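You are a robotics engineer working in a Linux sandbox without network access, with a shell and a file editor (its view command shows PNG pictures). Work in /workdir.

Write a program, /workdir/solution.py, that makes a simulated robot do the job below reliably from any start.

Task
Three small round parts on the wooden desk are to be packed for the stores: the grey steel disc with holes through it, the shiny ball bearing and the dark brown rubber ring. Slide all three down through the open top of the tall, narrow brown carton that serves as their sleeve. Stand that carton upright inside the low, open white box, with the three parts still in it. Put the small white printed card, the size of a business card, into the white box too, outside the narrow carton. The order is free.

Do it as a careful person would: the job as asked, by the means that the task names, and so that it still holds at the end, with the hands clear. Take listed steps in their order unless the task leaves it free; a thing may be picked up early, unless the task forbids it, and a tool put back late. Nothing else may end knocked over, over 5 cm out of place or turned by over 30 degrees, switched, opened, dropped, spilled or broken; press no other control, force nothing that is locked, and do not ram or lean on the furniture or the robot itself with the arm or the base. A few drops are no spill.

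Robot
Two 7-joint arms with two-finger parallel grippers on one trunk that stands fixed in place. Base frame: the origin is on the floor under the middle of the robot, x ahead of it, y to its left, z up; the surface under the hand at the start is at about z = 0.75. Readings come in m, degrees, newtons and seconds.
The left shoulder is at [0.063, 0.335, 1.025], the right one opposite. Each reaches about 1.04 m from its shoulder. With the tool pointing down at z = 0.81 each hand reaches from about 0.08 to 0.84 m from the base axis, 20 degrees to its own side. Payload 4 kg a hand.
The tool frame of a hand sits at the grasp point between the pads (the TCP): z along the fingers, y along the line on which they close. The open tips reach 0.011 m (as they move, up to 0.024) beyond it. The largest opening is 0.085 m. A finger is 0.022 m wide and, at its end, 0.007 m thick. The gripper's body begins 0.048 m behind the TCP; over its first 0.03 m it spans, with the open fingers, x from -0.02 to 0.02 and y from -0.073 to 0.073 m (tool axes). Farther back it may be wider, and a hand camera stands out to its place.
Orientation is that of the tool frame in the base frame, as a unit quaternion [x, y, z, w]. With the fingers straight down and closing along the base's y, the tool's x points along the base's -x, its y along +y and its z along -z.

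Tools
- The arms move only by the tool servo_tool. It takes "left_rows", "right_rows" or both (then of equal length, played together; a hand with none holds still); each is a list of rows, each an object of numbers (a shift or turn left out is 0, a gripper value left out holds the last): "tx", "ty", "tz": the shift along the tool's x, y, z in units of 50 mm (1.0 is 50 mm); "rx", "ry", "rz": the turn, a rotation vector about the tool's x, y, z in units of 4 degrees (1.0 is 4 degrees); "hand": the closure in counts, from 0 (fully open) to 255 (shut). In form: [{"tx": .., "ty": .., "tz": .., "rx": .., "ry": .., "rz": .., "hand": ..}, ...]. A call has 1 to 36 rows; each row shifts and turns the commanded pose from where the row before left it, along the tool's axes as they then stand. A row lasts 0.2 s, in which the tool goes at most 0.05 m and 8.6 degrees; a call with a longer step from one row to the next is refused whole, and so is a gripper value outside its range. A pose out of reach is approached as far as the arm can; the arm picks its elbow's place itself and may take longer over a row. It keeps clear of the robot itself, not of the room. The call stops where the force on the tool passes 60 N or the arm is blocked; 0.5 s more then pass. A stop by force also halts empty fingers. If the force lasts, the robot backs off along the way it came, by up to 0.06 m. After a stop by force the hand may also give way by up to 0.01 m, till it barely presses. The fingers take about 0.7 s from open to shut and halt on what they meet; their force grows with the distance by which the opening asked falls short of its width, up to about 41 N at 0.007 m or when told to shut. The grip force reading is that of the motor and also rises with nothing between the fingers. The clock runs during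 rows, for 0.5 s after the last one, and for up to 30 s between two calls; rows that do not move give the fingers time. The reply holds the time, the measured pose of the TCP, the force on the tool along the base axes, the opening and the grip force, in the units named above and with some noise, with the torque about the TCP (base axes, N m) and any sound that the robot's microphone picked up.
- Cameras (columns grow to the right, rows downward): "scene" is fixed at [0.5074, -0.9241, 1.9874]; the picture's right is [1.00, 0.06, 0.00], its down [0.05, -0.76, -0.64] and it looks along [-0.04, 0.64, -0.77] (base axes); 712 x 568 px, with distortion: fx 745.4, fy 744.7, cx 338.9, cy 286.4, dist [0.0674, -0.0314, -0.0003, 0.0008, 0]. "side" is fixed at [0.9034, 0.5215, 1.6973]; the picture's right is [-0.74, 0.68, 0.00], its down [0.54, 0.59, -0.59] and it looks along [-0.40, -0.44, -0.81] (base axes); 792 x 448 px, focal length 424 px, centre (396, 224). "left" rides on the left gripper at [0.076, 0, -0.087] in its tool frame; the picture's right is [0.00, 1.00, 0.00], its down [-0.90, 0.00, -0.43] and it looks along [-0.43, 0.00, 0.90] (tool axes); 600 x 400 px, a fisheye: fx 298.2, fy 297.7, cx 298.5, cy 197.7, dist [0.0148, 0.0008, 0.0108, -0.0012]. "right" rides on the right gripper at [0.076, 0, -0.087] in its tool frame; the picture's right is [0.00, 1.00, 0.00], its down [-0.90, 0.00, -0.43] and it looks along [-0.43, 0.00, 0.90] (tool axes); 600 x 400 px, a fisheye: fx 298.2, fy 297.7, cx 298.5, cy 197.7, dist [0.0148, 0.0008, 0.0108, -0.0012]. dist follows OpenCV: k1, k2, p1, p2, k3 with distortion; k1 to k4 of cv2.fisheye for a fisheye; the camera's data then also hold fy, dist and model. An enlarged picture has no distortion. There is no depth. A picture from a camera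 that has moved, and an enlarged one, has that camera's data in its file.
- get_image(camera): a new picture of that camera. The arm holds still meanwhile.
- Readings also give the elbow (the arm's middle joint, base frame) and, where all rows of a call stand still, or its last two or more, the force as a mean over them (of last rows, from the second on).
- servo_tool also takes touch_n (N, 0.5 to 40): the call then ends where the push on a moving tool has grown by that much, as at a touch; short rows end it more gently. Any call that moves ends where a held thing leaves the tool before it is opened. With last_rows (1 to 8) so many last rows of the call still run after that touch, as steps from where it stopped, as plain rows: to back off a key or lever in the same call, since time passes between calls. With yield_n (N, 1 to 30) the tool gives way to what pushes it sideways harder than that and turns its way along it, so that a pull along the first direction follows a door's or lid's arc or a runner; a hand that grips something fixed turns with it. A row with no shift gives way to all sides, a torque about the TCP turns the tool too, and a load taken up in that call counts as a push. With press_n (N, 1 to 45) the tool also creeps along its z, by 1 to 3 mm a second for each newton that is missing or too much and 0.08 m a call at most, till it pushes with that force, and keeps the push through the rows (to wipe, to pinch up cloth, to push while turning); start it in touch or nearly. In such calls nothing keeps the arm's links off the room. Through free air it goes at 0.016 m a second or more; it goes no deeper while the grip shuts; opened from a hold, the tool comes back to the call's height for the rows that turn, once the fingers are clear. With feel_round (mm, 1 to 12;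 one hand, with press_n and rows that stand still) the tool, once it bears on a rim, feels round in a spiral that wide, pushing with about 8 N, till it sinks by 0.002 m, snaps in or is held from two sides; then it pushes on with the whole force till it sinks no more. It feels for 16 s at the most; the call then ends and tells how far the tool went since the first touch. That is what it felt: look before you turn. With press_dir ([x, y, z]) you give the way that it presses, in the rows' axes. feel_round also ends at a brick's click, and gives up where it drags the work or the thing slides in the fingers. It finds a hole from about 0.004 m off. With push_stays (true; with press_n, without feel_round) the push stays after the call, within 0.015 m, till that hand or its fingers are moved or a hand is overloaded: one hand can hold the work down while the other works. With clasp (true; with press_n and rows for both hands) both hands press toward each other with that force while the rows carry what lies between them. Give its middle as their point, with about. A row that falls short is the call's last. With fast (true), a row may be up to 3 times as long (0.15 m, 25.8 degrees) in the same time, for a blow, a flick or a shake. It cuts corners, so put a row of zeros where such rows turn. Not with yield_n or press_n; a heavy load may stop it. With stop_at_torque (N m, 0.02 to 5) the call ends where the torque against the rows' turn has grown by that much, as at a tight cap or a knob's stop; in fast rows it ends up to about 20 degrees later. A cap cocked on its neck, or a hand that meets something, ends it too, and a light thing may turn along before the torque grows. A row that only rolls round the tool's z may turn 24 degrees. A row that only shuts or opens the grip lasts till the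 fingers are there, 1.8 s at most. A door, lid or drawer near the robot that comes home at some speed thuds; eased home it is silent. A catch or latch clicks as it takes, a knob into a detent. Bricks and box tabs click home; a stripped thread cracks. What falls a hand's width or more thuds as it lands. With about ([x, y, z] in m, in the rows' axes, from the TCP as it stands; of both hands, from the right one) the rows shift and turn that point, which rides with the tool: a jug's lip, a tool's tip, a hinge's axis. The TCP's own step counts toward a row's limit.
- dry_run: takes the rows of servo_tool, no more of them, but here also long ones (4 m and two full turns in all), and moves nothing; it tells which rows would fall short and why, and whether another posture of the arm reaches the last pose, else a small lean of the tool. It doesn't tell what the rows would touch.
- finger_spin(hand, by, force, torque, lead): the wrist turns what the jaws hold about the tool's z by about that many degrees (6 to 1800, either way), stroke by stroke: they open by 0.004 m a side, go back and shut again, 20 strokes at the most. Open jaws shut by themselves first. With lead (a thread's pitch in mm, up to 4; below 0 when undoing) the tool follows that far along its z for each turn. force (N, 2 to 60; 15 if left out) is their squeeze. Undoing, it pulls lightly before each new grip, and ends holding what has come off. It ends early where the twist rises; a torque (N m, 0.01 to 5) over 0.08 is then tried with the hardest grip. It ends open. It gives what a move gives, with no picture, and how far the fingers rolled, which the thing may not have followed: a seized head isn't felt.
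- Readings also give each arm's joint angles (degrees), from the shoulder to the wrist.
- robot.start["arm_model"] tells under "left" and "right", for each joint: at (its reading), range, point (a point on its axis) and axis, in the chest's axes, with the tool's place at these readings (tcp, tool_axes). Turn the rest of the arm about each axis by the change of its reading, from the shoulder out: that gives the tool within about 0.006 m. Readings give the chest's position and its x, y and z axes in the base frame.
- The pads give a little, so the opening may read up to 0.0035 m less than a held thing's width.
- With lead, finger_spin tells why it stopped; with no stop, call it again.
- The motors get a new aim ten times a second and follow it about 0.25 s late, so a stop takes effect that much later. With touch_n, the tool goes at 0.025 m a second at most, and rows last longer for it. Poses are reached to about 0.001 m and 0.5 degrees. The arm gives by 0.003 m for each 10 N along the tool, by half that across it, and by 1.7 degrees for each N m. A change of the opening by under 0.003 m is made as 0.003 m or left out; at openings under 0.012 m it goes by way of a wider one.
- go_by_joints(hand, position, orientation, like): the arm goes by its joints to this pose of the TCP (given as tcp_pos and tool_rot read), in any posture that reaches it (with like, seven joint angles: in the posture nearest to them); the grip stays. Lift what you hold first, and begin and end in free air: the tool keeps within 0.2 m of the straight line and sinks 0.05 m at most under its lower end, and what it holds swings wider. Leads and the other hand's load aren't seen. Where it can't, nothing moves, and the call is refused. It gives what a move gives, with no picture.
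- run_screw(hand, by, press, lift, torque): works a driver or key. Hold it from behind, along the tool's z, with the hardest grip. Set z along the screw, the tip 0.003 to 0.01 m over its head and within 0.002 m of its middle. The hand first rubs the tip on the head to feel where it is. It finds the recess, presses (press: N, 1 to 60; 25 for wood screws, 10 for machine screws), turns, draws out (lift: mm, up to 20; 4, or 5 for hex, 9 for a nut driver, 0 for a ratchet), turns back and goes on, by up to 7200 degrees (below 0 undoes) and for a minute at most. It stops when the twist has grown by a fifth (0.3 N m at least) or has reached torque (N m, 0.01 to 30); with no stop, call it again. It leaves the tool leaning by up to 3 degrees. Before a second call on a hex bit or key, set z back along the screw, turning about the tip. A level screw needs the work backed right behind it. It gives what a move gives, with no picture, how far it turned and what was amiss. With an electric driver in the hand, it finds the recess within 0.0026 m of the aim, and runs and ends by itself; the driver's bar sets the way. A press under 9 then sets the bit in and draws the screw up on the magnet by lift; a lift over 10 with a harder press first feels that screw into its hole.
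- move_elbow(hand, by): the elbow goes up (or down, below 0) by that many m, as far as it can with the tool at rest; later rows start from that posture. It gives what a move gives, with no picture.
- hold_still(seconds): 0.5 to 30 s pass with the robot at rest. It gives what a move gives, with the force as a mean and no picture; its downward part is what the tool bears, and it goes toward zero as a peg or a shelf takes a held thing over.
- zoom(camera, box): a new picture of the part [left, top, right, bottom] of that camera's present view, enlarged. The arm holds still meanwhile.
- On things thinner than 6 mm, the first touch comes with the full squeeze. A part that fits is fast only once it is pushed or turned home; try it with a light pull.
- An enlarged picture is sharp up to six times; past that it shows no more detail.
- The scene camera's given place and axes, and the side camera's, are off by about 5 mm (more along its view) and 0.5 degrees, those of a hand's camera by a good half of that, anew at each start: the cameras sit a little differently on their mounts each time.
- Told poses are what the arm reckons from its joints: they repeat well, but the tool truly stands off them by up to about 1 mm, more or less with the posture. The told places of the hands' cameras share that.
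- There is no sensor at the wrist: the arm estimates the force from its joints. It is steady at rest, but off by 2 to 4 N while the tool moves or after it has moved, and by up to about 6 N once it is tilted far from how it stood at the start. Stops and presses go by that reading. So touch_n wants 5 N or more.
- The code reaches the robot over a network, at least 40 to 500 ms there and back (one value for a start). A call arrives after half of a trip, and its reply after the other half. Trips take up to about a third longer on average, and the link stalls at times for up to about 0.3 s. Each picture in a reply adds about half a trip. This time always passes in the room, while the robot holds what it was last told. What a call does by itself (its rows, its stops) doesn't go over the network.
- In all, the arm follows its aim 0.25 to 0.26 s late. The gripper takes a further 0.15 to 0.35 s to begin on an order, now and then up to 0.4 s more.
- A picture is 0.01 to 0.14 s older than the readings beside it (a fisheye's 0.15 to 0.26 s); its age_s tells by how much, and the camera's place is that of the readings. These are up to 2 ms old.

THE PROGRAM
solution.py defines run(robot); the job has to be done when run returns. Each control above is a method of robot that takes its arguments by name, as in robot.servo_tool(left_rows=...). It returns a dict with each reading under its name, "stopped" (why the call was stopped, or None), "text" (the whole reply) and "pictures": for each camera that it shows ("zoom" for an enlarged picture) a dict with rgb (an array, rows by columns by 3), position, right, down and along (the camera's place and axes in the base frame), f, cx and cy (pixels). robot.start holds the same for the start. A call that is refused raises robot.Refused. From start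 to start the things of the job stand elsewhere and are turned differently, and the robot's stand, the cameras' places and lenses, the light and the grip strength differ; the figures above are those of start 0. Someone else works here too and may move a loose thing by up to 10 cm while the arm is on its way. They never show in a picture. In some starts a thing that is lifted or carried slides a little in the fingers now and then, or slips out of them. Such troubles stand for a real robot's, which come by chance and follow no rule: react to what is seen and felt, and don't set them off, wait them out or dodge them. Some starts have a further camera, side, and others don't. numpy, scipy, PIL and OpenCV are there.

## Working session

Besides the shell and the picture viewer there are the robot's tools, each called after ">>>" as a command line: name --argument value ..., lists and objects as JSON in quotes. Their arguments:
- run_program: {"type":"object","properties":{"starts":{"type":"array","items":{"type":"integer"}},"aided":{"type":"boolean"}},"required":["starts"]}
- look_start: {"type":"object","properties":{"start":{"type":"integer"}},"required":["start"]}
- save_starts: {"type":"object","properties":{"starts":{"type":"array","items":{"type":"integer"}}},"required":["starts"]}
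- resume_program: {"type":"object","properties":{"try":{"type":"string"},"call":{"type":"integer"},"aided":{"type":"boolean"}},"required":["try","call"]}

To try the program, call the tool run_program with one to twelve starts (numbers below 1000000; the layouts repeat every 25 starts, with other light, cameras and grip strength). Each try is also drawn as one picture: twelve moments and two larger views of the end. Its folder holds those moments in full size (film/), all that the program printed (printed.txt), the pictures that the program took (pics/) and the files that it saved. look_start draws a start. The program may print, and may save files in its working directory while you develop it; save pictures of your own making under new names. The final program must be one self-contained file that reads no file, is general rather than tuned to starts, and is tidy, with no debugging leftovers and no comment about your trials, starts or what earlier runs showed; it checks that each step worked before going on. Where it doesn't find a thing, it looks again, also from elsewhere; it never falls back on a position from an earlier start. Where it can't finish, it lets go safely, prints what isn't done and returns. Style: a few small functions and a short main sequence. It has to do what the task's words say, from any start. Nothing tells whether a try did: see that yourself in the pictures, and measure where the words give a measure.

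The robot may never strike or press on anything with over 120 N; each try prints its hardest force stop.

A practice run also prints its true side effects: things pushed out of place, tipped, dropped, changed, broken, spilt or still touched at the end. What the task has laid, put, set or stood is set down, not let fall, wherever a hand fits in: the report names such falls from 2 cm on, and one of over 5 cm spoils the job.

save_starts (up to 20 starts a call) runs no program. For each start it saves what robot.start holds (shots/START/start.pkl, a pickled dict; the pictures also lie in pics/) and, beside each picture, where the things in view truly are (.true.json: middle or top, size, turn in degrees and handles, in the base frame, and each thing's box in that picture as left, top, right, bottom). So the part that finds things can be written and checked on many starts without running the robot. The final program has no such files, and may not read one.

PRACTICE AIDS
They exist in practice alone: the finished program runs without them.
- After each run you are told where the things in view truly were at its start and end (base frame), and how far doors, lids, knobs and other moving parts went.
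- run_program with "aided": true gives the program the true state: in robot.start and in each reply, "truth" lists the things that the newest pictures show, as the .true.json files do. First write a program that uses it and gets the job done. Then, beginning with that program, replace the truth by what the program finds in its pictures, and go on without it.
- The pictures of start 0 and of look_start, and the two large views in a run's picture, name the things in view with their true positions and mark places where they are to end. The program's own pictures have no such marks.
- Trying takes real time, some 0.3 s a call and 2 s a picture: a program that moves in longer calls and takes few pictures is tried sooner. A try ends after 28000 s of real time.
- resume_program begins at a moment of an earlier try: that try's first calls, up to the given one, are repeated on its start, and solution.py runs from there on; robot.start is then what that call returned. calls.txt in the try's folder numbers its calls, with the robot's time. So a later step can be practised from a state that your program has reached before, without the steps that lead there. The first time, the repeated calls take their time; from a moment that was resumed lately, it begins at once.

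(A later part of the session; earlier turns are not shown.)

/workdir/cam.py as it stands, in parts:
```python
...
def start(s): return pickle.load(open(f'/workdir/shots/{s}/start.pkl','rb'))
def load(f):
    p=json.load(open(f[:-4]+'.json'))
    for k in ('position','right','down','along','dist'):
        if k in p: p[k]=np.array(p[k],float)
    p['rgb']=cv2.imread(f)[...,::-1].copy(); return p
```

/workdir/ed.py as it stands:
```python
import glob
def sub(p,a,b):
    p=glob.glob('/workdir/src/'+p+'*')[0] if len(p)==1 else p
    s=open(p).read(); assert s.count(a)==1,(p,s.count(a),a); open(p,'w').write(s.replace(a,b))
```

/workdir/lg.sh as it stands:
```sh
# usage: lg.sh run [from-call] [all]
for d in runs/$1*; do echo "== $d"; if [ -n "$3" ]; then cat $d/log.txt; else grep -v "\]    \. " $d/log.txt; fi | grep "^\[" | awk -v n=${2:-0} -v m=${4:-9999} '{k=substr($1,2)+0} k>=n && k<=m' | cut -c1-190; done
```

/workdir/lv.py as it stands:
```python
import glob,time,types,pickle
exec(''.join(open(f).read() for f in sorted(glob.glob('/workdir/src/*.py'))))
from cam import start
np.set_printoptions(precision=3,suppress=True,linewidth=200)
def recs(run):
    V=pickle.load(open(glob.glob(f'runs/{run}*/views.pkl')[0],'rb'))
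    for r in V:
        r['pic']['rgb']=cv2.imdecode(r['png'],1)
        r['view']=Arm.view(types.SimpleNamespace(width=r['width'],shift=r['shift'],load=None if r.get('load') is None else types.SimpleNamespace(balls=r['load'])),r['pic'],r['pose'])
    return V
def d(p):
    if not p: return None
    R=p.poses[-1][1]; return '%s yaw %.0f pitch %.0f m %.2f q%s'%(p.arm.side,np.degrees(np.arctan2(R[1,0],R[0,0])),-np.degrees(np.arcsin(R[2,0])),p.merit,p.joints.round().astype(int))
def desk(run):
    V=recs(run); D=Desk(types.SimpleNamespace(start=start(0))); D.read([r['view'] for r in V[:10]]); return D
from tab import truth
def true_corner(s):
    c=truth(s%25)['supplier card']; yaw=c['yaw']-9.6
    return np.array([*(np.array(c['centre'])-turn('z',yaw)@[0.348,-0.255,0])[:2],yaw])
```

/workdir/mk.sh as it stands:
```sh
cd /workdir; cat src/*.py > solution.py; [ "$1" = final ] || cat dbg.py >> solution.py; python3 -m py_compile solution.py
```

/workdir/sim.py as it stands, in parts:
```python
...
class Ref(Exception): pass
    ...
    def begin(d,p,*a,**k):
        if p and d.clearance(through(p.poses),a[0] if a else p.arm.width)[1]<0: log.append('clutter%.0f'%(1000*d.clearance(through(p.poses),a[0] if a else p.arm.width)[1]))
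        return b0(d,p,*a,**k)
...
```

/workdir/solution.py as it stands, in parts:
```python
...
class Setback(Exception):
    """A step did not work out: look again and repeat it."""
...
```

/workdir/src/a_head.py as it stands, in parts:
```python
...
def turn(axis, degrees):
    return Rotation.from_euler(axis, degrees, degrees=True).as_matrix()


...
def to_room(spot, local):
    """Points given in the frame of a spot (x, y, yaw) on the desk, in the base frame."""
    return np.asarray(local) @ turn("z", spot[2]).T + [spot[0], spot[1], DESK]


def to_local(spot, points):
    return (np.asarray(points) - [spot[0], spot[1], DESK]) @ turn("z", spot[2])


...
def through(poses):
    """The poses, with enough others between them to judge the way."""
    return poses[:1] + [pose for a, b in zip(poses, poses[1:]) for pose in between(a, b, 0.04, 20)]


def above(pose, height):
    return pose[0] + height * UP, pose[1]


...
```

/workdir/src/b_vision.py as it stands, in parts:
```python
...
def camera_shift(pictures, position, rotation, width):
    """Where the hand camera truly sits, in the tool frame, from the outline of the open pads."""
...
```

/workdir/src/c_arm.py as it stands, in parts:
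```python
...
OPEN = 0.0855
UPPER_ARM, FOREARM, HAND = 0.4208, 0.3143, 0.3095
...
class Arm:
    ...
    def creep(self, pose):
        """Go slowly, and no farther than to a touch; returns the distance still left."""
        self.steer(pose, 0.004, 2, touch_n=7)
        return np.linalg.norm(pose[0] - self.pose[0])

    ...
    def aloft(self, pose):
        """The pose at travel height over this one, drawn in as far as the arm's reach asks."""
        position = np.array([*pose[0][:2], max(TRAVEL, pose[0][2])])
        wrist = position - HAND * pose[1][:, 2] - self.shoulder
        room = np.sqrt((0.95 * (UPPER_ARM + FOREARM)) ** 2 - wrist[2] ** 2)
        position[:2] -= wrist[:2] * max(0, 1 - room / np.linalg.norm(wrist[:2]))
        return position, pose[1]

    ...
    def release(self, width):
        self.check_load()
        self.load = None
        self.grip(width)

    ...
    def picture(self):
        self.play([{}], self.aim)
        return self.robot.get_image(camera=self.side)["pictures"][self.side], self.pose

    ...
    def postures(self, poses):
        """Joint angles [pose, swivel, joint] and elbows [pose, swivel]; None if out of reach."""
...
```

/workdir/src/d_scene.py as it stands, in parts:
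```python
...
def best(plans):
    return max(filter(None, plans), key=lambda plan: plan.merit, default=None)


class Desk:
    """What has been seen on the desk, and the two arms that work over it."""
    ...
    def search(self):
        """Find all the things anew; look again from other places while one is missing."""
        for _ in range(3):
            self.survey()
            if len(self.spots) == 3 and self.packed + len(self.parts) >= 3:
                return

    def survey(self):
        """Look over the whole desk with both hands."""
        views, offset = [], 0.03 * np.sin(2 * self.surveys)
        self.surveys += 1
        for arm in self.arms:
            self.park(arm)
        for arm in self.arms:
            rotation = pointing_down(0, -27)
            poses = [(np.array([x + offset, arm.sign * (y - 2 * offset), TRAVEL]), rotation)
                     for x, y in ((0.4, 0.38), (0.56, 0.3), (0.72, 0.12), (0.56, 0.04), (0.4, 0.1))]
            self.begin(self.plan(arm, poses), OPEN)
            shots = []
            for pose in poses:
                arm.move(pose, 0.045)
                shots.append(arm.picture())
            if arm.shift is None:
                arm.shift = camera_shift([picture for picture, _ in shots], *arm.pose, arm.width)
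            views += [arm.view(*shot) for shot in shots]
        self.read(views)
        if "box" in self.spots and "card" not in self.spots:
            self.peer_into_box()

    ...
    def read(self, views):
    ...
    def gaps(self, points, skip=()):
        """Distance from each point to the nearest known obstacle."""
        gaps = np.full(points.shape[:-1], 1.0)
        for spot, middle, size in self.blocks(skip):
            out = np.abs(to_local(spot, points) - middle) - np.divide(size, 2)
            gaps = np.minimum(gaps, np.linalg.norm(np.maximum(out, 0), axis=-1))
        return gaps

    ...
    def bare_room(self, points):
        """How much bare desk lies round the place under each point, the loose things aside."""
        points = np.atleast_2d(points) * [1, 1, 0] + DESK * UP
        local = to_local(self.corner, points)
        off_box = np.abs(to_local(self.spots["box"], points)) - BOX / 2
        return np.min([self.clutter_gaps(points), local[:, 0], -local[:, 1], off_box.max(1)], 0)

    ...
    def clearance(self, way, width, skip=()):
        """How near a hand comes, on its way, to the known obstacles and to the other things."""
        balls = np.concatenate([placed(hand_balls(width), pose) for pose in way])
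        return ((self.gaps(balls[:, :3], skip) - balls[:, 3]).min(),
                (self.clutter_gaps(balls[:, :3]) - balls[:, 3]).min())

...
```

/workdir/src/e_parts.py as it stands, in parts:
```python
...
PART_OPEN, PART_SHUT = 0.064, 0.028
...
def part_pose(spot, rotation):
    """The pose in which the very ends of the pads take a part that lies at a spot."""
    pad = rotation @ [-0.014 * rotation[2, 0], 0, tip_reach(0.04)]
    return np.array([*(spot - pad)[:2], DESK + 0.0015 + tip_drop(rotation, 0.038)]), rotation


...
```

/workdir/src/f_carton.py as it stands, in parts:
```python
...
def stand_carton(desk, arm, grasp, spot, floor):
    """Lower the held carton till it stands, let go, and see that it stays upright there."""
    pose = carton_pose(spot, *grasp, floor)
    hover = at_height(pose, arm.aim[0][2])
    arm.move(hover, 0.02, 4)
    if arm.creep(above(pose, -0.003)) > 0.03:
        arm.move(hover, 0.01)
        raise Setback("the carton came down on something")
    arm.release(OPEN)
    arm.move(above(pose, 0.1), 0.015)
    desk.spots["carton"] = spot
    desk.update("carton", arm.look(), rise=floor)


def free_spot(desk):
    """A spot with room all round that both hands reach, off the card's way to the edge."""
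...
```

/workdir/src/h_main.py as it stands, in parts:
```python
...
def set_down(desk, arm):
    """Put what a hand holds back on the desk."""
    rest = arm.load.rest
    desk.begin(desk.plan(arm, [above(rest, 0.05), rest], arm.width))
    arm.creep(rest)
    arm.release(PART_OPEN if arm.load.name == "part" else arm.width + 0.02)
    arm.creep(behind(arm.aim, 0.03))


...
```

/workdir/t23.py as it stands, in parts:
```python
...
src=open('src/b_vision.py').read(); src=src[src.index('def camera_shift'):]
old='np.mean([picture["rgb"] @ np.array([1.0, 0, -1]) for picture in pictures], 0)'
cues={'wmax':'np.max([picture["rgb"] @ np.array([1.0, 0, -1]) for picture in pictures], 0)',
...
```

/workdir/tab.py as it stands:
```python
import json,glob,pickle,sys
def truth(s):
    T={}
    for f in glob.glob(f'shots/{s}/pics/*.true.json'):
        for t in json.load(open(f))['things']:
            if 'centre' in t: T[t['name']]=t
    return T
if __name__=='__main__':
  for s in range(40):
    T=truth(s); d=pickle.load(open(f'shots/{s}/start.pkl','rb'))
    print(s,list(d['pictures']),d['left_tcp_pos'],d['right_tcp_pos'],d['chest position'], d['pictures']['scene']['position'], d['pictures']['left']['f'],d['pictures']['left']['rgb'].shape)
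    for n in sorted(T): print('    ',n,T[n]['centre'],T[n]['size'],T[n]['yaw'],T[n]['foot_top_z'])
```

```bash
cd /workdir && cat > t25.py <<'E'
from lv import *
V=recs('024_start97'); D=Desk(types.SimpleNamespace(start=start(22))); D.read([r['view'] for r in V[:10]])
r=V[10]; rest=part_pose(np.array([.754,-.022,0]),r['pose'][1]); D.parts=D.parts[1:]
print(D.right.postures([rest]) is None, D.clearance(through([D.right.aloft(rest),rest]),0.037), np.linalg.norm(rest[0]-HAND*rest[1][:,2]-D.right.shoulder),UPPER_ARM+FOREARM)
E
python3 t25.py; grep -h SETBACK runs/0{15,19,23,24}_*/log.txt | cut -d' ' -f3- | sort | uniq -c; bash lg.sh 024_start95 | grep -B8 -A6 SETBACK
```

```text
False (np.float64(0.016974280388772578), np.float64(0.13055302083767936)) 0.7208013290501584 0.7351000000000001
     21 SETBACK no safe way was found for the next move
      1 SETBACK the box is not where it was expected
      1 SETBACK the card is not in the left hand
      8 SETBACK the card is not in the right hand
      6 SETBACK the card is not where it was expected
      1 SETBACK the carton came down on something
      1 SETBACK the carton has no better place to stand
      1 SETBACK the carton is not in the left hand
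      8 SETBACK the carton is not in the right hand
      1 SETBACK the carton is not where it was expected
      1 SETBACK the part is not in the left hand
      1 SETBACK the part is not in the right hand
     19 SETBACK the right hand is not free
[35 68s] > pick_part
[41 102s] FIND near part 1 [  0.581   0.048 120.044]err seal [0.6 0.3]
[45 112s]       TRUTH oil seal [0.579, 0.049, 0.808] yaw -164.0 tilt 1  in left tool [ 2.3 -0.5 22.4]
[45 112s] > insert_part
[45 112s] LOWWAY part 0.265
[46 114s] HEARD thud
[46 114s] STOPPED stopped in row 6 (left hand): the held thing left the tool; the commanded pose is now the measured one
[46 114s]       TRUTH oil seal [0.502, 0.056, 0.771] yaw -30.0 tilt 125 
[46 114s] SETBACK the part is not in the left hand
[47 116s]       TRUTH oil seal [0.504, 0.008, 0.754] yaw 18.0 tilt 0 
[47 116s] > survey
[81 177s] FIND box 10 [  0.573  -0.361 135.9  ] 0.81 err  box [-1.3  0.5] -0.1
[81 177s] FIND carton 10 [ 0.566 -0.071 16.537] 0.87 err rton [-0.5  0.7] -0.5
[81 177s] FIND card 10 [ 0.67   0.142 14.25 ] 0.79 err card [-2.2 -0.6] 0.2
[81 177s] FIND part 10 [ 0.702 -0.175  0.   ] 0.83 err ring [-0.2 -1.4] -0.0|[0.462 0.002 0.   ] 0.57 err  die [ 0.1 -0.7] 0.0|[0.504 0.008 0.   ] 0.44 err seal [0.5 0.1] -0.0
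```

```bash
cd /workdir && python3 - <<'E'
from ed import sub
sub('b','np.mean([picture["rgb"] @ np.array([1.0, 0, -1]) for picture in pictures], 0)','np.mean([np.abs(picture["rgb"] @ [1, 0, -0.8]) for picture in pictures], 0)')
sub('d','''            if arm.shift is None:
                arm.shift = camera_shift(''','''            arm.shift = camera_shift(''')
sub('f','if arm.creep(above(pose, -0.003)) > 0.03:','if arm.creep(above(pose, -0.003)) > 0.05:')
sub('h','''    """Put what a hand holds back on the desk."""
    rest = arm.load.rest
    desk.begin(desk.plan(arm, [above(rest, 0.05), rest], arm.width))
    arm.creep(rest)
    arm.release(PART_OPEN if arm.load.name == "part" else arm.width + 0.02)
''','''    """Put what a hand holds back where it came from, or on a free spot of the desk."""
    position, rotation = arm.load.rest
    free, opening = np.array([*free_spot(desk)[:2], position[2]]), min(arm.width + 0.02, OPEN)
    rests = [arm.load.rest] + [(free, turn("z", yaw) @ rotation) for yaw in range(0, 360, 30)]
    plan = best(desk.plan(arm, [above(rest, 0.05), rest], opening) for rest in rests)
    desk.begin(plan).creep(plan.poses[1])
    arm.release(opening)
''')
E
for d in runs/0{15,19,23,24}_*; do grep -B7 "SETBACK the card is not in" $d/log.txt | grep -v "TRUTH\|HEARD" | tail -6 | cut -c1-150 | sed "s/^/${d:5} /"; done
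```

```text
015_start64 [168 342s] > lay_card
015_start64 [168 342s] LOWWAY card 0.259
015_start64 [169 343s]    . servo right 3 [0.6607, 0.1816, 1.0093] f [-0.6, 0.9, -1.5] w 0.0007 19.9 q [ 41  46   1  54  -1  45 -90] 
015_start64 [170 344s]    . servo right 20 [0.6647, 0.1028, 1.0103] f [-0.8, 1.9, 0.0] w 0.0 20.9 q [ 35  39   0  68  -2  38 -86] thud
015_start64 [170 344s] STOPPED stopped in row 3 (right hand): the held thing left the tool; the commanded pose is now the measured one
015_start64 [170 344s] SETBACK the card is not in the right hand
019_start76 [893 1769s]    . servo left 6 [0.5761, 0.3173, 0.9621] f [4.3, 4.5, -1.3] w 0.025 0.1 q [-64  71 -49 100 -52  57  -2] 
019_start76 [893 1769s] > lay_card
019_start76 [893 1769s] LOWWAY card 0.246
019_start76 [894 1771s]    . servo right 23 [0.6468, 0.0877, 0.9946] f [-1.7, -2.9, -0.9] w 0.0 27.4 q [ 35  45 -12  53  22  62 -74] thud
019_start76 [894 1771s] STOPPED stopped in row 8 (right hand): the held thing left the tool; the commanded pose is now the measured one
019_start76 [894 1771s] SETBACK the card is not in the right hand
019_start79 [200 467s] LOWWAY card []
019_start79 [201 469s]    . servo right 7 [0.584, 0.1846, 1.1198] f [1.8, -1.0, -1.4] w 0.0007 32.8 q [  51   37    2   50   15   61 -118] 
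019_start79 [202 474s]    . go_by right 0 [0.6636, -0.2415, 1.1034] f [0.5, -4.1, 0.1] w 0.0 32.4 q [ 40  22  52  87 -41  50 -48] thud
019_start79 [202 474s] STOPPED stopped (right hand): the held thing left the tool; the commanded pose is now the measured one
019_start79 [202 474s] SETBACK the card is not in the right hand
024_start104 [183 435s] LOWWAY card 0.259
024_start104 [184 436s]    . servo right 3 [0.5895, 0.1854, 1.009] f [-0.7, -0.2, -1.9] w 0.0006 17.4 q [  51   40    3   65   18   44 -124] 
024_start104 [185 439s]    . servo right 18 [0.6209, -0.0401, 1.0091] f [-1.2, -1.2, -1.9] w 0.0 20.1 q [  28   25   -2   93   14   28 -110] thud
024_start104 [185 439s] STOPPED stopped in row 9 (right hand): the held thing left the tool; the commanded pose is now the measured one
024_start104 [185 439s] SETBACK the card is not in the right hand
024_start98 [186 380s]    . servo left 6 [0.5189, 0.3173, 0.9621] f [1.1, 0.3, 3.9] w 0.0248 0.0 q [-67  65 -42 109 -57  62   7] 
024_start98 [186 380s] > lay_card
024_start98 [186 380s] LOWWAY card 0.246
024_start98 [187 382s]    . servo right 26 [0.5539, 0.1156, 0.996] f [-0.8, 0.8, 0.3] w 0.0 22.0 q [ 40  34 -11  78  24  44 -88] thud
024_start98 [187 382s] STOPPED stopped in row 7 (right hand): the held thing left the tool; the commanded pose is now the measured one
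024_start98 [187 382s] SETBACK the card is not in the right hand
```

```bash
cd /workdir && ls -t *.py | head -12; ls -d runs/02[0-2]*; for d in runs/022*; do tail -n 12 $d/printed.txt | cut -c1-200; done; cat x2.py | head -50
```

```text
t25.py
t24.py
t23.py
t22.py
t21.py
solution.py
sim.py
t15.py
p1.py
t20.py
t19.py
t18.py
runs/020_start75
runs/020_start76
runs/020_start77
runs/020_start82
runs/021_start76
runs/021_start77
runs/021_start82
runs/022_start76
runs/022_start77
move 2 the part is not in the left hand
end 2 0.0285 0.2
move 16 the card is not in the left hand
end 16 0.0 28.3
move 21 the part is not in the left hand
end 21 0.0263 0.0
the card is not where it was expected
rms, -0.02)
                                ~~~~~~~~~~^^^^^^^^
KeyError: 'card'


def run(robot):
    np.set_printoptions(precision=1,suppress=True)
    desk=Desk(robot); arm=desk.right
    def tr():
        r=arm.play([{}],arm.aim); return [t for t in r['truth'] if t['name']=='oil seal'][0],r
    first=True
    for pitch,clear,xo,w in ((0,1.5,0,35),(0,0.3,0,35),(0,0.3,0,28),(0,.3,0,20),(10,0.3,0,35),(10,0.3,4,35),(20,0.3,0,35),(20,0.3,5,35),(20,0.3,5,39),(20,.3,5,28),(30,.3,6,35),(30,.3,8,35),(-20,.3,-6,35),(20,-1,5,35)):
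        t,r=tr(); R=pointing_down(0,pitch)
        pad=R@[xo/1000,0,tip_reach(0.04)]
        pose=np.array([*(t['centre']-pad)[:2],DESK+clear/1000+tip_drop(R,0.038)]),R
        if first: desk.begin(desk.plan(arm,[pose])); first=False
        arm.grip(0.064); arm.move(above(pose,0.03)); arm.creep(pose); z0=arm.pose[0][2]
        g=arm.grip(w/1000); z1=arm.pose[0][2]; o=(g['right_width'],g['right_finger_force'],g['right_ft_force'][2])
        st=arm.steer(above(pose,0.03),0.01,3); t,r=tr()
        print(pitch,clear,xo,w,'dz %.1f %.1f'%((z0-pose[0][2])*1000,(z1-z0)*1000),o,(st or '')[30:55],arm.width,arm.squeeze,(t['centre']-arm.pose[0])@arm.pose[1]*1000,t['tilt'])
        arm.steer(above(pose,0.002),0.01,3); arm.steer(above(pose,0.002),0.01,3); arm.grip(0.064); arm.steer(above(pose,0.03),0.01,3)
```

```bash
cd /workdir && cat > inj.py <<'E'

_upd0 = Desk.update; _seen = set()
def _upd(s, name, view, **k):
    for a in s.arms:
        if a.load and a.load.name not in _seen:
            _seen.add(a.load.name); raise Setback('INJ ' + a.load.name)
    return _upd0(s, name, view, **k)
Desk.update = _upd
E
bash mk.sh && cat inj.py >> solution.py
```

```text
(no output)
```

>>> run_program --starts '[97,105,106,107,108,109]' --aided true

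```text
start 97: the program ran to its end; ended at 1138 s after 555 calls; force stops 0; side effects: none; picture: runs/025_start97/film.png
truly, at the start (base frame, m): threading die middle [0.751, -0.031, 0.757], turned 173.0 degrees; narrow carton middle [0.624, 0.088, 0.835], turned -99.0 degrees; ball bearing middle [0.712, 0.05, 0.756], turned -171.0 degrees; oil seal middle [0.72, 0.181, 0.754], turned -176.0 degrees; small white box top [0.632, -0.333, 0.754], turned -79.0 degrees; supplier card middle [0.785, 0.26, 0.75], turned 11.0 degrees; small white box middle [0.632, -0.333, 0.785], turned -79.0 degrees
truly, at the end (base frame, m): threading die middle [0.588, -0.337, 0.776], turned -79.0 degrees; narrow carton middle [0.598, -0.336, 0.839], turned -169.0 degrees; ball bearing middle [0.595, -0.319, 0.811], turned -39.0 degrees; oil seal middle [0.601, -0.352, 0.779], turned 42.0 degrees; small white box top [0.632, -0.333, 0.754], turned -79.0 degrees; supplier card middle [0.665, -0.319, 0.754], turned 10.0 degrees; small white box middle [0.632, -0.333, 0.785], turned -79.0 degrees
truly, parts that move: far pedestal top drawer slides from 0 (shut) to 400 (open) mm: 20 at the start, 20 to 20 on the way, 20 at the end; desk chair seat turns from -170 (shut) to 170 (open) degrees: -0 at the start, -0 to -0 on the way, -0 at the end
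Looking again: INJ part
Looking again: INJ card
Looking again: INJ carton
Done.

start 105: the program ran to its end; ended at 1032 s after 566 calls; force stops 0; side effects: none; picture: runs/025_start105/film.png
truly, at the start (base frame, m): threading die middle [0.611, -0.206, 0.757], turned -133.0 degrees; narrow carton middle [0.718, -0.035, 0.835], turned -25.0 degrees; ball bearing middle [0.801, -0.1, 0.756], turned -159.0 degrees; oil seal middle [0.615, -0.065, 0.754], turned -75.0 degrees; small white box top [0.598, -0.346, 0.754], turned 154.0 degrees; supplier card middle [0.79, 0.09, 0.75], turned 5.0 degrees; small white box middle [0.598, -0.346, 0.785], turned 154.0 degrees
truly, at the end (base frame, m): threading die middle [0.585, -0.378, 0.787], turned -159.0 degrees; narrow carton middle [0.584, -0.376, 0.839], turned -115.0 degrees; ball bearing middle [0.589, -0.377, 0.801], turned -138.0 degrees; oil seal middle [0.583, -0.376, 0.773], turned -74.0 degrees; small white box top [0.598, -0.346, 0.754], turned 154.0 degrees; supplier card middle [0.61, -0.309, 0.754], turned 64.0 degrees; small white box middle [0.598, -0.346, 0.785], turned 154.0 degrees
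truly, parts that move: far pedestal top drawer slides from 0 (shut) to 400 (open) mm: 20 at the start, 20 to 20 on the way, 20 at the end; desk chair seat turns from -170 (shut) to 170 (open) degrees: -0 at the start, -0 to -0 on the way, -0 at the end
Looking again: INJ part
Looking again: INJ card
Looking again: INJ carton
Done.

start 106: the program ran to its end; ended at 1068 s after 520 calls; force stops 0; side effects: none; picture: runs/025_start106/film.png
truly, at the start (base frame, m): threading die middle [0.674, -0.001, 0.757], turned 174.0 degrees; narrow carton middle [0.476, 0.035, 0.835], turned 61.0 degrees; ball bearing middle [0.784, -0.104, 0.756], turned 102.0 degrees; oil seal middle [0.553, -0.046, 0.754], turned 160.0 degrees; small white box top [0.565, -0.233, 0.754], turned 161.0 degrees; supplier card middle [0.78, 0.271, 0.75], turned 10.0 degrees; small white box middle [0.565, -0.233, 0.785], turned 161.0 degrees
truly, at the end (base frame, m): threading die middle [0.54, -0.267, 0.777], turned 160.0 degrees; narrow carton middle [0.554, -0.265, 0.839], turned 70.0 degrees; ball bearing middle [0.567, -0.268, 0.789], turned -173.0 degrees; oil seal middle [0.556, -0.265, 0.786], turned -172.0 degrees; small white box top [0.565, -0.233, 0.754], turned 161.0 degrees; supplier card middle [0.572, -0.197, 0.754], turned 71.0 degrees; small white box middle [0.565, -0.233, 0.785], turned 161.0 degrees
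truly, parts that move: far pedestal top drawer slides from 0 (shut) to 400 (open) mm: 20 at the start, 20 to 20 on the way, 20 at the end; desk chair seat turns from -170 (shut) to 170 (open) degrees: -0 at the start, -0 to -0 on the way, -0 at the end
Looking again: INJ part
Looking again: INJ card
Looking again: INJ carton
Done.

start 107: the program ran to its end; ended at 1123 s after 563 calls; force stops 0; side effects: none; picture: runs/025_start107/film.png
truly, at the start (base frame, m): threading die middle [0.432, -0.003, 0.757], turned 96.0 degrees; narrow carton middle [0.704, -0.058, 0.835], turned -83.0 degrees; ball bearing middle [0.511, 0.133, 0.756], turned -21.0 degrees; oil seal middle [0.673, -0.175, 0.754], turned -21.0 degrees; small white box top [0.493, -0.172, 0.754], turned 176.0 degrees; supplier card middle [0.67, 0.304, 0.75], turned 17.0 degrees; small white box middle [0.493, -0.172, 0.785], turned 176.0 degrees
truly, at the end (base frame, m): threading die middle [0.502, -0.192, 0.814], turned -4.0 degrees; narrow carton middle [0.489, -0.204, 0.839], turned -94.0 degrees; ball bearing middle [0.491, -0.195, 0.777], turned -6.0 degrees; oil seal middle [0.473, -0.203, 0.779], turned -65.0 degrees; small white box top [0.493, -0.172, 0.754], turned 176.0 degrees; supplier card middle [0.492, -0.135, 0.754], turned -95.0 degrees; small white box middle [0.493, -0.172, 0.785], turned 176.0 degrees
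truly, parts that move: far pedestal top drawer slides from 0 (shut) to 400 (open) mm: 20 at the start, 20 to 20 on the way, 20 at the end; desk chair seat turns from -170 (shut) to 170 (open) degrees: -0 at the start, -0 to -0 on the way, -0 at the end
Looking again: INJ part
Looking again: INJ card
Looking again: INJ carton
Done.

start 108: the program ran to its end; ended at 1370 s after 675 calls; force stops 0; side effects: none; picture: runs/025_start108/film.png
truly, at the start (base frame, m): threading die middle [0.611, 0.264, 0.757], turned 140.0 degrees; narrow carton middle [0.395, 0.179, 0.835], turned 72.0 degrees; ball bearing middle [0.401, 0.039, 0.756], turned 135.0 degrees; oil seal middle [0.627, 0.143, 0.754], turned 106.0 degrees; small white box top [0.573, -0.053, 0.754], turned -40.0 degrees; supplier card middle [0.677, 0.344, 0.75], turned 16.0 degrees; small white box middle [0.573, -0.053, 0.785], turned -40.0 degrees
truly, at the end (base frame, m): threading die middle [0.628, -0.12, 0.776], turned 140.0 degrees; narrow carton middle [0.615, -0.127, 0.839], turned 50.0 degrees; ball bearing middle [0.63, -0.12, 0.814], turned 140.0 degrees; oil seal middle [0.615, -0.133, 0.78], turned 156.0 degrees; small white box top [0.637, -0.101, 0.754], turned -40.0 degrees; supplier card middle [0.653, -0.069, 0.754], turned 50.0 degrees; small white box middle [0.637, -0.101, 0.785], turned -40.0 degrees
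truly, parts that move: far pedestal top drawer slides from 0 (shut) to 400 (open) mm: 20 at the start, 20 to 20 on the way, 20 at the end; desk chair seat turns from -170 (shut) to 170 (open) degrees: -0 at the start, -0 to -0 on the way, -0 at the end
Looking again: INJ part
Looking again: INJ card
Looking again: the box is not where it was expected
Looking again: INJ carton
Done.

start 109: the program ran to its end; ended at 1036 s after 602 calls; force stops 0; side effects: supplier card is still touched; picture: runs/025_start109/film.png
truly, at the start (base frame, m): threading die middle [0.756, 0.03, 0.757], turned -125.0 degrees; narrow carton middle [0.677, -0.114, 0.835], turned -90.0 degrees; ball bearing middle [0.77, -0.103, 0.756], turned -56.0 degrees; oil seal middle [0.651, 0.194, 0.754], turned 169.0 degrees; small white box top [0.537, -0.135, 0.754], turned -162.0 degrees; supplier card middle [0.747, 0.276, 0.75], turned 15.0 degrees; small white box middle [0.537, -0.135, 0.785], turned -162.0 degrees
truly, at the end (base frame, m): threading die middle [0.689, 0.07, 0.772], turned 100.0 degrees; narrow carton middle [0.699, 0.059, 0.835], turned 180.0 degrees; ball bearing middle [0.697, 0.048, 0.804], turned -121.0 degrees; oil seal middle [0.71, 0.067, 0.776], turned 71.0 degrees; small white box top [0.537, -0.135, 0.754], turned -162.0 degrees; supplier card middle [0.348, -0.649, 1.118], turned -30.0 degrees; small white box middle [0.537, -0.135, 0.785], turned -162.0 degrees
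truly, parts that move: far pedestal top drawer slides from 0 (shut) to 400 (open) mm: 20 at the start, 20 to 20 on the way, 20 at the end; desk chair seat turns from -170 (shut) to 170 (open) degrees: -0 at the start, -0 to -0 on the way, -0 at the end
Looking again: INJ part
Looking again: INJ card
Looking again: the right hand is not free
Looking again: the right hand is not free
Looking again: the right hand is not free
Looking again: the right hand is not free
Looking again: the right hand is not free
Looking again: the right hand is not free
Looking again: the right hand is not free
Looking again: the right hand is not free
Looking again: the right hand is not free
Looking again: the right hand is not free
Looking again: the right hand is not free
Looking again: the right hand is not free
Looking again: the right hand is not free
Looking again: the right hand is not free
Looking again: the right hand is not free
Looking again: the right hand is not free
Looking again: the right hand is not free
Looking again: the right hand is not free
Not done: the card is not in the white box; the carton does not stand in the white box
```

```bash
cd /workdir && grep -A14 "INJ card" runs/025_start109/log.txt | cut -c1-170; grep -c "no safe way" runs/025_start109/log.txt; cat > t25.py <<'E'
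from lv import *
V=recs('025_start109'); D=Desk(types.SimpleNamespace(start=start(9))); D.read([r['view'] for r in V[:10]])
D.parts=[]; del D.spots['card']; D.spots['carton']=np.array([.699,.059,180]); f=free_spot(D); print(f, D.gaps(to_room(f,[[0,0,0]])),D.bare_room(f), to_local(D.corner,f))
E
python3 t25.py
```

```text
[287 599s] SETBACK INJ card
[288 602s]    . servo left 8 [0.5297, 0.3163, 1.1202] f [1.3, -1.9, -4.9] w 0.0248 0.0 q [-66  42 -42 107 -67  74  -8] 
[288 602s] > set_down
[288 602s] SETBACK no safe way was found for the next move
[288 602s] > survey
[289 606s]    . go_by left 0 [0.35, 0.6503, 1.1499] f [-0.8, -0.5, -0.3] w 0.0248 0.1 q [-52   9  -2  78  -3  83  20] 
[290 608s]    . servo right 7 [0.5263, -0.1028, 1.1203] f [1.2, -0.1, -2.8] w 0.0008 22.5 q [-24  49 -81  62  17  88 -23] 
[290 608s]       TRUTH supplier card [0.514, -0.087, 1.095] yaw 107.0 tilt 54  in right tool [-7.  -0.4 31.5]
[291 612s]    . go_by right 0 [0.3502, -0.6505, 1.1502] f [1.2, 0.9, -1.0] w 0.0008 22.5 q [-53  10  -4  78  -3  84  20] 
[291 612s]       TRUTH supplier card [0.348, -0.649, 1.118] yaw -31.0 tilt 90  in right tool [-8.1 -0.3 31.3]
[292 614s]    . go_by left 0 [0.3774, 0.4247, 1.1196] f [-2.1, -2.0, -1.3] w 0.0248 0.1 q [-26 -16   1 112 -14  60  32] 
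[293 616s]    . servo left 1 [0.3774, 0.4251, 1.1197] f [-1.6, -1.3, -1.7] w 0.0848 0.0 q [-26 -16   2 112 -14  60  32] 
[296 620s]    . servo left 4 [0.5364, 0.3463, 1.1205] f [-2.4, -1.1, -2.1] w 0.0848 0.1 q [-18   4 -16  95   0  54   2] 
[299 623s]    . servo left 6 [0.6974, 0.1656, 1.1194] f [-0.9, -0.6, -1.5] w 0.0848 0.1 q [ 10  31 -16  59  20  67 -26] 
[302 627s]    . servo left 4 [0.5378, 0.0856, 1.1199] f [-3.4, -1.8, -3.1] w 0.0848 0.1 q [ 23  15 -17  82  23  63 -46] 
20
[0.7  0.04 0.  ] [0.] [0.149] [ 0.275 -0.481 -0.75 ]
```

```bash
cd /workdir && python3 - <<'E'
from ed import sub
sub('f','def free_spot(desk):','def free_spot(desk, skip=()):')
sub('f','desk.gaps(points, ["carton", "chair"])','desk.gaps(points, ["chair", *skip])')
sub('f','    spot = free_spot(desk)\n','    spot = free_spot(desk, ["carton"])\n')
E
cat >> inj.py <<'E'
_tc0 = take_card
def take_card(desk, arm, *a):
    if arm.side == 'right' and 'ho' not in _seen: _seen.add('ho'); raise Setback('INJ handover')
    return _tc0(desk, arm, *a)
E
bash mk.sh && cat inj.py >> solution.py
```

```text
(no output)
```

>>> run_program --starts '[109,110,111,112]' --aided true

```text
start 109: the program ran to its end; ended at 1404 s after 664 calls; force stops 0; side effects: none; picture: runs/026_start109/film.png
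truly, at the start (base frame, m): threading die middle [0.756, 0.03, 0.757], turned -125.0 degrees; narrow carton middle [0.677, -0.114, 0.835], turned -90.0 degrees; ball bearing middle [0.77, -0.103, 0.756], turned -56.0 degrees; oil seal middle [0.651, 0.194, 0.754], turned 169.0 degrees; small white box top [0.537, -0.135, 0.754], turned -162.0 degrees; supplier card middle [0.747, 0.276, 0.75], turned 15.0 degrees; small white box middle [0.537, -0.135, 0.785], turned -162.0 degrees
truly, at the end (base frame, m): threading die middle [0.529, -0.158, 0.777], turned -161.0 degrees; narrow carton middle [0.544, -0.166, 0.839], turned 107.0 degrees; ball bearing middle [0.537, -0.182, 0.814], turned 17.0 degrees; oil seal middle [0.557, -0.174, 0.779], turned 17.0 degrees; small white box top [0.537, -0.135, 0.754], turned -162.0 degrees; supplier card middle [0.518, -0.104, 0.754], turned 108.0 degrees; small white box middle [0.537, -0.135, 0.785], turned -162.0 degrees
truly, parts that move: far pedestal top drawer slides from 0 (shut) to 400 (open) mm: 20 at the start, 20 to 20 on the way, 20 at the end; desk chair seat turns from -170 (shut) to 170 (open) degrees: -0 at the start, -0 to -0 on the way, -0 at the end
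Looking again: INJ part
Looking again: INJ handover
Looking again: INJ card
Done.

start 110: the program ran to its end; ended at 1727 s after 758 calls; force stops 0; side effects: none; picture: runs/026_start110/film.png
truly, at the start (base frame, m): threading die middle [0.452, -0.075, 0.757], turned -11.0 degrees; narrow carton middle [0.538, -0.038, 0.835], turned -147.0 degrees; ball bearing middle [0.484, -0.202, 0.756], turned -50.0 degrees; oil seal middle [0.764, 0.001, 0.754], turned 138.0 degrees; small white box top [0.77, -0.171, 0.754], turned -151.0 degrees; supplier card middle [0.754, 0.213, 0.75], turned 9.0 degrees; small white box middle [0.77, -0.171, 0.785], turned -151.0 degrees
truly, at the end (base frame, m): threading die middle [0.761, -0.132, 0.79], turned -147.0 degrees; narrow carton middle [0.753, -0.142, 0.839], turned 119.0 degrees; ball bearing middle [0.751, -0.144, 0.764], turned 104.0 degrees; oil seal middle [0.752, -0.148, 0.789], turned -145.0 degrees; small white box top [0.77, -0.171, 0.754], turned -151.0 degrees; supplier card middle [0.779, -0.205, 0.754], turned -61.0 degrees; small white box middle [0.77, -0.171, 0.785], turned -151.0 degrees; parts catalogue middle [1.038, -0.111, 0.791], turned -94.0 degrees
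truly, parts that move: far pedestal top drawer slides from 0 (shut) to 400 (open) mm: 20 at the start, 20 to 20 on the way, 20 at the end; desk chair seat turns from -170 (shut) to 170 (open) degrees: -0 at the start, -0 to -0 on the way, -0 at the end
Looking again: INJ part
Looking again: the part is not in the left hand
Looking again: INJ handover
Looking again: INJ card
Looking again: INJ carton
Done.

start 111: the program ran to its end; ended at 1346 s after 691 calls; force stops 0; side effects: none; picture: runs/026_start111/film.png
truly, at the start (base frame, m): threading die middle [0.478, 0.031, 0.757], turned 156.0 degrees; narrow carton middle [0.492, -0.102, 0.835], turned 93.0 degrees; ball bearing middle [0.623, 0.105, 0.756], turned -33.0 degrees; oil seal middle [0.588, 0.015, 0.754], turned -12.0 degrees; small white box top [0.578, -0.253, 0.754], turned 121.0 degrees; supplier card middle [0.794, 0.168, 0.75], turned 3.0 degrees; small white box middle [0.578, -0.253, 0.785], turned 121.0 degrees
truly, at the end (base frame, m): threading die middle [0.551, -0.282, 0.807], turned 121.0 degrees; narrow carton middle [0.548, -0.269, 0.839], turned -149.0 degrees; ball bearing middle [0.537, -0.263, 0.777], turned 121.0 degrees; oil seal middle [0.565, -0.266, 0.78], turned 119.0 degrees; small white box top [0.578, -0.253, 0.754], turned 121.0 degrees; supplier card middle [0.604, -0.226, 0.754], turned 31.0 degrees; small white box middle [0.578, -0.253, 0.785], turned 121.0 degrees
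truly, parts that move: far pedestal top drawer slides from 0 (shut) to 400 (open) mm: 20 at the start, 20 to 20 on the way, 20 at the end; desk chair seat turns from -170 (shut) to 170 (open) degrees: -0 at the start, -0 to -0 on the way, -0 at the end
Looking again: INJ part
Looking again: the part is not in the right hand
Looking again: INJ handover
Looking again: INJ card
Looking again: INJ carton
Done.

start 112: the program ran to its end; ended at 1236 s after 609 calls; force stops 0; side effects: none; picture: runs/026_start112/film.png
truly, at the start (base frame, m): threading die middle [0.417, 0.162, 0.757], turned 127.0 degrees; narrow carton middle [0.542, 0.225, 0.835], turned 177.0 degrees; ball bearing middle [0.555, -0.098, 0.756], turned 73.0 degrees; oil seal middle [0.677, -0.04, 0.754], turned -85.0 degrees; small white box top [0.521, -0.26, 0.754], turned -155.0 degrees; supplier card middle [0.707, 0.289, 0.75], turned 8.0 degrees; small white box middle [0.521, -0.26, 0.785], turned -155.0 degrees
truly, at the end (base frame, m): threading die middle [0.54, -0.276, 0.813], turned -148.0 degrees; narrow carton middle [0.536, -0.29, 0.839], turned 116.0 degrees; ball bearing middle [0.555, -0.281, 0.777], turned 107.0 degrees; oil seal middle [0.527, -0.294, 0.78], turned -122.0 degrees; small white box top [0.521, -0.26, 0.754], turned -155.0 degrees; supplier card middle [0.514, -0.224, 0.754], turned 115.0 degrees; small white box middle [0.521, -0.26, 0.785], turned -155.0 degrees
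truly, parts that move: desk chair seat turns from -170 (shut) to 170 (open) degrees: -0 at the start, -0 to -0 on the way, -0 at the end; far pedestal top drawer slides from 0 (shut) to 400 (open) mm: 20 at the start, 20 to 20 on the way, 20 at the end
Looking again: INJ part
Looking again: INJ handover
Looking again: INJ card
Done.
```

```bash
cd /workdir && grep -n "free_spot" src/*.py && for s in 110 111; do grep -B7 -A2 "SETBACK the part is not" runs/026_start$s/log.txt | cut -c1-150; grep -A60 "SETBACK the part is not" runs/026_start$s/log.txt | grep "FIND part" | cut -c1-220; done
```

```text
src/f_carton.py:70:def free_spot(desk, skip=()):
src/f_carton.py:83:    spot = free_spot(desk, ["carton"])
src/g_card.py:111:    edge = to_room(free_spot(desk), 0.002 * UP), lean
src/h_main.py:27:    free, opening = np.array([*free_spot(desk)[:2], position[2]]), min(arm.width + 0.02, OPEN)
[104 241s] REFUSED go_by_joints it found no way there; nothing moved [ 59.  46.   0.  37.  40.  96. -86.]
[105 244s]    . go_by left 0 [0.5899, 0.0002, 1.1199] f [0.2, 0.2, -0.1] w 0.03 6.6 q [  41   40    7   37    9   95 -110] 
[105 244s]       TRUTH oil seal [0.597, 0.008, 1.096] yaw 99.0 tilt 34  in left tool [ 5.3 -0.7 25.6]
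[106 247s]    . go_by left 0 [0.5612, -0.0597, 1.1163] f [-1.5, -2.2, 0.7] w 0.0276 0.0 q [ 53  46   1  33  32  99 -89] thud, thud, thud
[106 247s] HEARD thud, thud, thud
[106 247s] STOPPED stopped (left hand): the held thing left the tool; the commanded pose is now the measured one
[106 247s]       TRUTH oil seal [0.789, 0.065, 0.775] yaw -163.0 tilt 92 
[106 247s] SETBACK the part is not in the left hand
[106 247s] > survey
[107 253s]    . go_by left 0 [0.35, 0.6501, 1.1507] f [0.6, -1.9, 0.2] w 0.0276 0.1 q [-50   9   1  78  -4  83  21] 
[140 302s] FIND part 10 [ 0.482 -0.203  0.   ] 0.83 err ring [-1.6 -0.8] 0.0|[ 0.452 -0.078  0.   ] 0.82 err  die [-0.4 -2.6] 0.0|[0.778 0.046 0.   ] 0.76 err seal [-10.8 -19.1] -0.0
[118 243s]    . servo right 10 [0.5844, 0.0142, 0.8315] f [-1.3, 2.3, 0.0] w 0.0644 0.0 q [ 35  49  -2  73   9  51 138] 
[120 244s] FIND near part 1 [   0.589    0.014 -178.67 ]err seal [ 0.6 -0.7]
[121 245s]    . servo right 2 [0.5862, 0.0139, 0.801] f [-0.4, 0.7, 0.6] w 0.0644 0.1 q [ 35  51  -2  74  10  47 138] 
[122 247s]    . servo right 7 [0.5867, 0.0138, 0.776] f [0.0, 1.2, -0.3] w 0.0644 0.1 q [ 35  54  -2  74  10  44 137] 
[123 249s]    . servo right 1 [0.5867, 0.0141, 0.7767] f [-0.3, 1.2, 0.4] w 0.0281 7.6 q [ 35  54  -2  74  10  44 137] 
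[124 250s]    . servo right 4 [0.5849, 0.0143, 0.815] f [-0.1, 1.1, -0.1] w 0.0281 0.1 q [ 35  50  -1  74   9  48 139] 
[124 250s] STOPPED stopped in row 3 (right hand): the held thing left the tool; the commanded pose is now the measured one
[124 250s] SETBACK the part is not in the right hand
[125 253s]    . servo right 11 [0.5806, 0.0114, 1.1193] f [-2.3, -0.1, 0.2] w 0.0281 0.1 q [ 35  41  -3  34   8  97 144] 
[125 253s] > survey
[159 299s] FIND part 10 [0.476 0.029 0.   ] 0.85 err  die [-2.2 -1.7] 0.0|[0.585 0.015 0.   ] 0.78 err seal [-2.7  1.3] 0.0
```

```bash
cd /workdir && cat > t26.py <<'E'
import glob,re,numpy as np
for f in sorted(glob.glob('runs/0[12]*/log.txt')):
    if f[5:8] in ('020','021','022') or f[5:8]<'012': continue
    L=open(f).read().split('> pick_part')[1:]
    for seg in L:
        seg=re.split(r'> (?:survey|shift|slide|set_down)',seg)[0]
        m=re.search(r'near part 1.*err (\S+| die) (\[.*\])',seg)
        if not m: continue
        lost='part is not in' in seg
        if m[1]!='seal' and not lost: continue
        W=[(float(a),float(b)) for a,b in re.findall(r' w (0.0[23]\d*) ([\d.]+)',seg)]
        P=re.findall(r'TRUTH (?:oil seal|thr|ball).*tilt (\d+) +in \w+ tool \[(.*)\]',seg) if m[1]!='seal' else re.findall(r'TRUTH oil seal.*tilt (\d+) +in \w+ tool \[(.*)\]',seg)
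        P=[' '.join(p[1].split()) for p in P if float(p[1].split()[2])<40 and abs(float(p[1].split()[0]))<20]
        print(f[5:-8].replace('start',''),m[1] if m[1]!='seal' else '','LOST' if lost else '',W[0],W[-1],P[:1],P[-1:])
E
python3 t26.py | tr -d "'(),"
```

```text
014_50   0.0304 7.1 0.0304 6.9 [3.8 1.4 22.9] [1.4 2.1 23.]
014_52   0.0299 7.3 0.0299 7.1 [-3.9 -0.4 22.4] [-4. -1.2 26.8]
014_52   0.0299 7.2 0.0299 6.5 [4. -0.3 22.1] [-3.9 -0.2 23.8]
014_53   0.0308 8.9 0.0304 8.1 [5.1 -0.2 22.9] [7.6 0.4 25.5]
014_55   0.0376 0.8 0.0304 8.0 [1.2 -1.2 25.5] [1.4 0.4 27.8]
014_58   0.0299 8.9 0.0299 9.2 [1.9 0.7 22.] [2.2 -0.4 22.5]
014_71   0.0317 7.0 0.0317 6.6 [-3.6 -0.6 21.9] [-3.5 -0.3 21.8]
015_52   0.0299 5.3 0.0297 6.8 [3.9 -1. 22.1] [1.4 -0.4 20.7]
015_53   0.0308 8.4 0.0308 8.4 [4.8 0.5 24.5] [4. -0.5 24.3]
015_62   0.0304 8.8 0.0299 8.3 [5.3 0.4 22.2] [4.9 0.4 22.1]
015_63   0.0304 6.2 0.0304 6.1 [3.1 -0.1 22.1] [2.7 0.7 22.]
015_64   0.0299 8.3 0.0299 8.1 [2. 1.4 21.9] [2.6 1.3 21.9]
015_65   0.0304 7.8 0.0304 8.0 [2.3 0.8 22.2] [1.1 -0.2 21.8]
015_66   0.0295 7.1 0.0295 7.7 [3.7 0.1 21.4] [3.1 0.7 22.1]
015_66   0.0295 7.4 0.0295 7.8 [3.8 -0.7 23.3] [2.6 -0.3 23.2]
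015_67   0.0312 8.4 0.0308 7.6 [6.7 -0.2 24.3] [6.8 -0.1 23.8]
015_68   0.03 9.6 0.03 9.5 [7. 0.2 23.2] [6.7 0.5 25.]
015_69   0.0302 8.5 0.0302 8.6 [7.1 0.2 23.7] [5.6 -0.4 23.7]
015_70   0.0324 6.4 0.0296 8.7 [2.1 -0.2 22.1] [2.8 0. 24.9]
015_72   0.0308 7.8 0.0305 7.3 [4. 0.5 22.8] [3.9 -0.1 23.4]
019_65   0.0308 8.7 0.0304 8.3 [4.5 1.3 22.] [3.3 -0.4 22.5]
019_68   0.0308 7.9 0.0304 7.9 [7.6 -0.3 22.8] [8. 0.9 24.9]
019_73   0.0296 10.1 0.0296 10.1 [7.9 0. 22.7] [7.9 -0.4 23.7]
019_74   0.0308 8.6 0.0308 8.6 [4.1 -0.4 22.5] [4.4 -0.3 22.2]
019_75   0.0304 7.0 0.0304 7.4 [1.3 0.2 22.1] [1.2 0.6 22.4]
019_76   0.0308 9.7 0.0304 9.5 [4.7 -0.5 22.8] [4.3 -0.4 23.3]
019_77   0.0295 8.3 0.0295 8.5 [2.3 0.1 21.9] [-1.3 -0.4 24.7]
019_78   0.0312 8.0 0.0312 8.6 [4. -0.1 22.9] [3.7 0.7 23.5]
019_79   0.0284 10.3 0.0299 7.5 [2.6 0. 22.3] [3.3 -0.6 25.8]
019_80  LOST 0.0279 14.7 0.0285 0.0 [] []
019_80   0.0291 7.8 0.0291 7.5 [1.2 -0.3 22.2] [1.6 -0.2 22.3]
019_81   0.0317 7.7 0.0313 7.0 [2.3 0.3 22.7] [2.6 0. 22.4]
019_82   0.0317 5.9 0.0313 5.9 [1.6 0.3 22.3] [2. 0.4 23.7]
023_68   0.03 9.3 0.03 8.8 [8.1 -0.5 22.8] [9.5 0.1 25.1]
023_76   0.0308 8.7 0.0304 8.0 [4.1 0. 22.4] [3.9 0.3 21.8]
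023_77   0.0292 8.6 0.0292 8.6 [2.5 -0.1 22.7] [2.8 -0.3 22.6]
023_83   0.0307 7.1 0.0307 6.7 [3.1 -0.4 21.6] [2.5 -0.2 22.]
023_84   0.0288 0.1 0.03 7.3 [2.3 0.2 21.3] [2.1 1.2 21.9]
023_85   0.0296 9.5 0.0304 8.1 [4.9 0.7 24.2] [5.3 0.1 24.3]
023_86   0.0294 7.0 0.0294 6.2 [3.8 -0.5 22.4] [2.2 0.3 21.8]
023_87   0.031 7.9 0.031 7.0 [3.4 0.1 23.9] [3.2 -0.4 23.1]
023_88   0.0294 7.5 0.0294 7.8 [3.1 0.1 22.7] [2.8 0.3 23.7]
023_89   0.0304 6.9 0.0301 6.6 [2. -0.5 26.6] [1.9 -0.4 27.7]
023_91   0.0293 3.5 0.0293 6.4 [2.5 -0.7 21.8] [2.1 0.2 21.7]
023_92   0.0296 6.9 0.0296 7.1 [7.6 -0.4 22.8] [7.8 0.1 22.5]
024_100   0.0305 6.1 0.0305 6.0 [3.2 0.2 21.2] [2.1 -0.4 21.7]
024_101   0.0307 8.7 0.0304 8.1 [5.9 0.1 24.6] [5.7 1.4 23.3]
024_102   0.0304 7.2 0.0304 6.5 [4. 0.2 21.9] [3. -0.4 21.3]
024_103   0.032 4.8 0.0284 9.2 [2.9 0.2 22.] [3.7 -0.5 23.]
024_104   0.0294 8.0 0.0294 8.3 [2.5 0.4 21.5] [2.1 0.6 21.8]
024_93   0.0299 9.1 0.0299 9.6 [6.1 -1.6 23.4] [5.7 0.7 22.9]
024_94   0.0304 10.0 0.0304 9.6 [4.9 -0.3 23.3] [4.9 -0.3 23.4]
024_95  LOST 0.0283 9.2 0.0281 0.0 [2.3 -0.5 22.4] [2.3 -0.5 22.4]
024_95   0.0307 6.6 0.0307 6.1 [-2. 0.4 21.5] [-1.8 -0.1 21.1]
024_96   0.0307 6.6 0.0304 6.3 [3.3 -0. 23.] [2.7 0.8 23.]
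024_98   0.0309 7.6 0.0309 8.0 [9. 0.4 21.9] [7.3 0.4 22.]
024_99   0.0313 7.8 0.0313 7.8 [3.4 0.5 22.7] [3.8 -0.4 22.]
025_105   0.0296 10.3 0.0296 9.7 [2.7 0.5 26.] [2.8 -0.7 26.1]
025_105   0.0293 10.6 0.0296 10.0 [2.8 0.4 26.2] [3.1 -1. 26.1]
025_106   0.0299 7.1 0.0299 6.7 [1.7 0.5 22.7] [2.5 0.7 22.6]
025_107   0.0296 10.4 0.0304 7.6 [3.1 0.4 24.6] [3.9 0.6 25.1]
025_108   0.0304 8.6 0.0301 8.3 [4.4 0.3 21.8] [3.4 0.6 21.5]
025_109   0.0312 8.5 0.0312 8.6 [3.6 0. 22.4] [2.7 1. 22.2]
025_109   0.0312 8.5 0.0312 8.7 [4. -0.4 21.6] [2.6 1.2 21.6]
025_97   0.0304 9.0 0.0304 8.6 [-0.1 -0.9 21.4] [-0.2 -0.6 22.]
025_97   0.0301 8.7 0.0297 8.7 [-0.6 0. 20.5] [-0.6 -0.5 21.]
026_109   0.0316 7.9 0.0312 7.7 [4.3 -0.5 21.9] [2.7 0.7 22.2]
026_109   0.0312 8.4 0.0312 7.7 [3.3 -0.7 21.8] [2.7 0.8 22.3]
026_110   0.0304 7.6 0.03 7.1 [4.8 0.2 23.8] [6.2 0.3 26.8]
026_110  LOST 0.0304 7.1 0.0276 0.0 [4.7 0.2 24.7] [5.3 -0.7 25.6]
026_110   0.0308 8.5 0.0304 6.8 [8.2 -0.3 23.2] [8. 0. 23.4]
026_111  LOST 0.0281 7.6 0.0281 0.1 [] []
026_111   0.0277 9.3 0.0277 8.8 [2.9 0.2 23.4] [4.2 -0.7 23.3]
026_112   0.0295 0.1 0.0301 9.8 [4.6 -0.9 22.5] [3.6 0.3 22.7]
026_112   0.0301 11.7 0.0301 11.0 [5.8 -0.6 22.6] [4.6 -0.6 22.2]
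```

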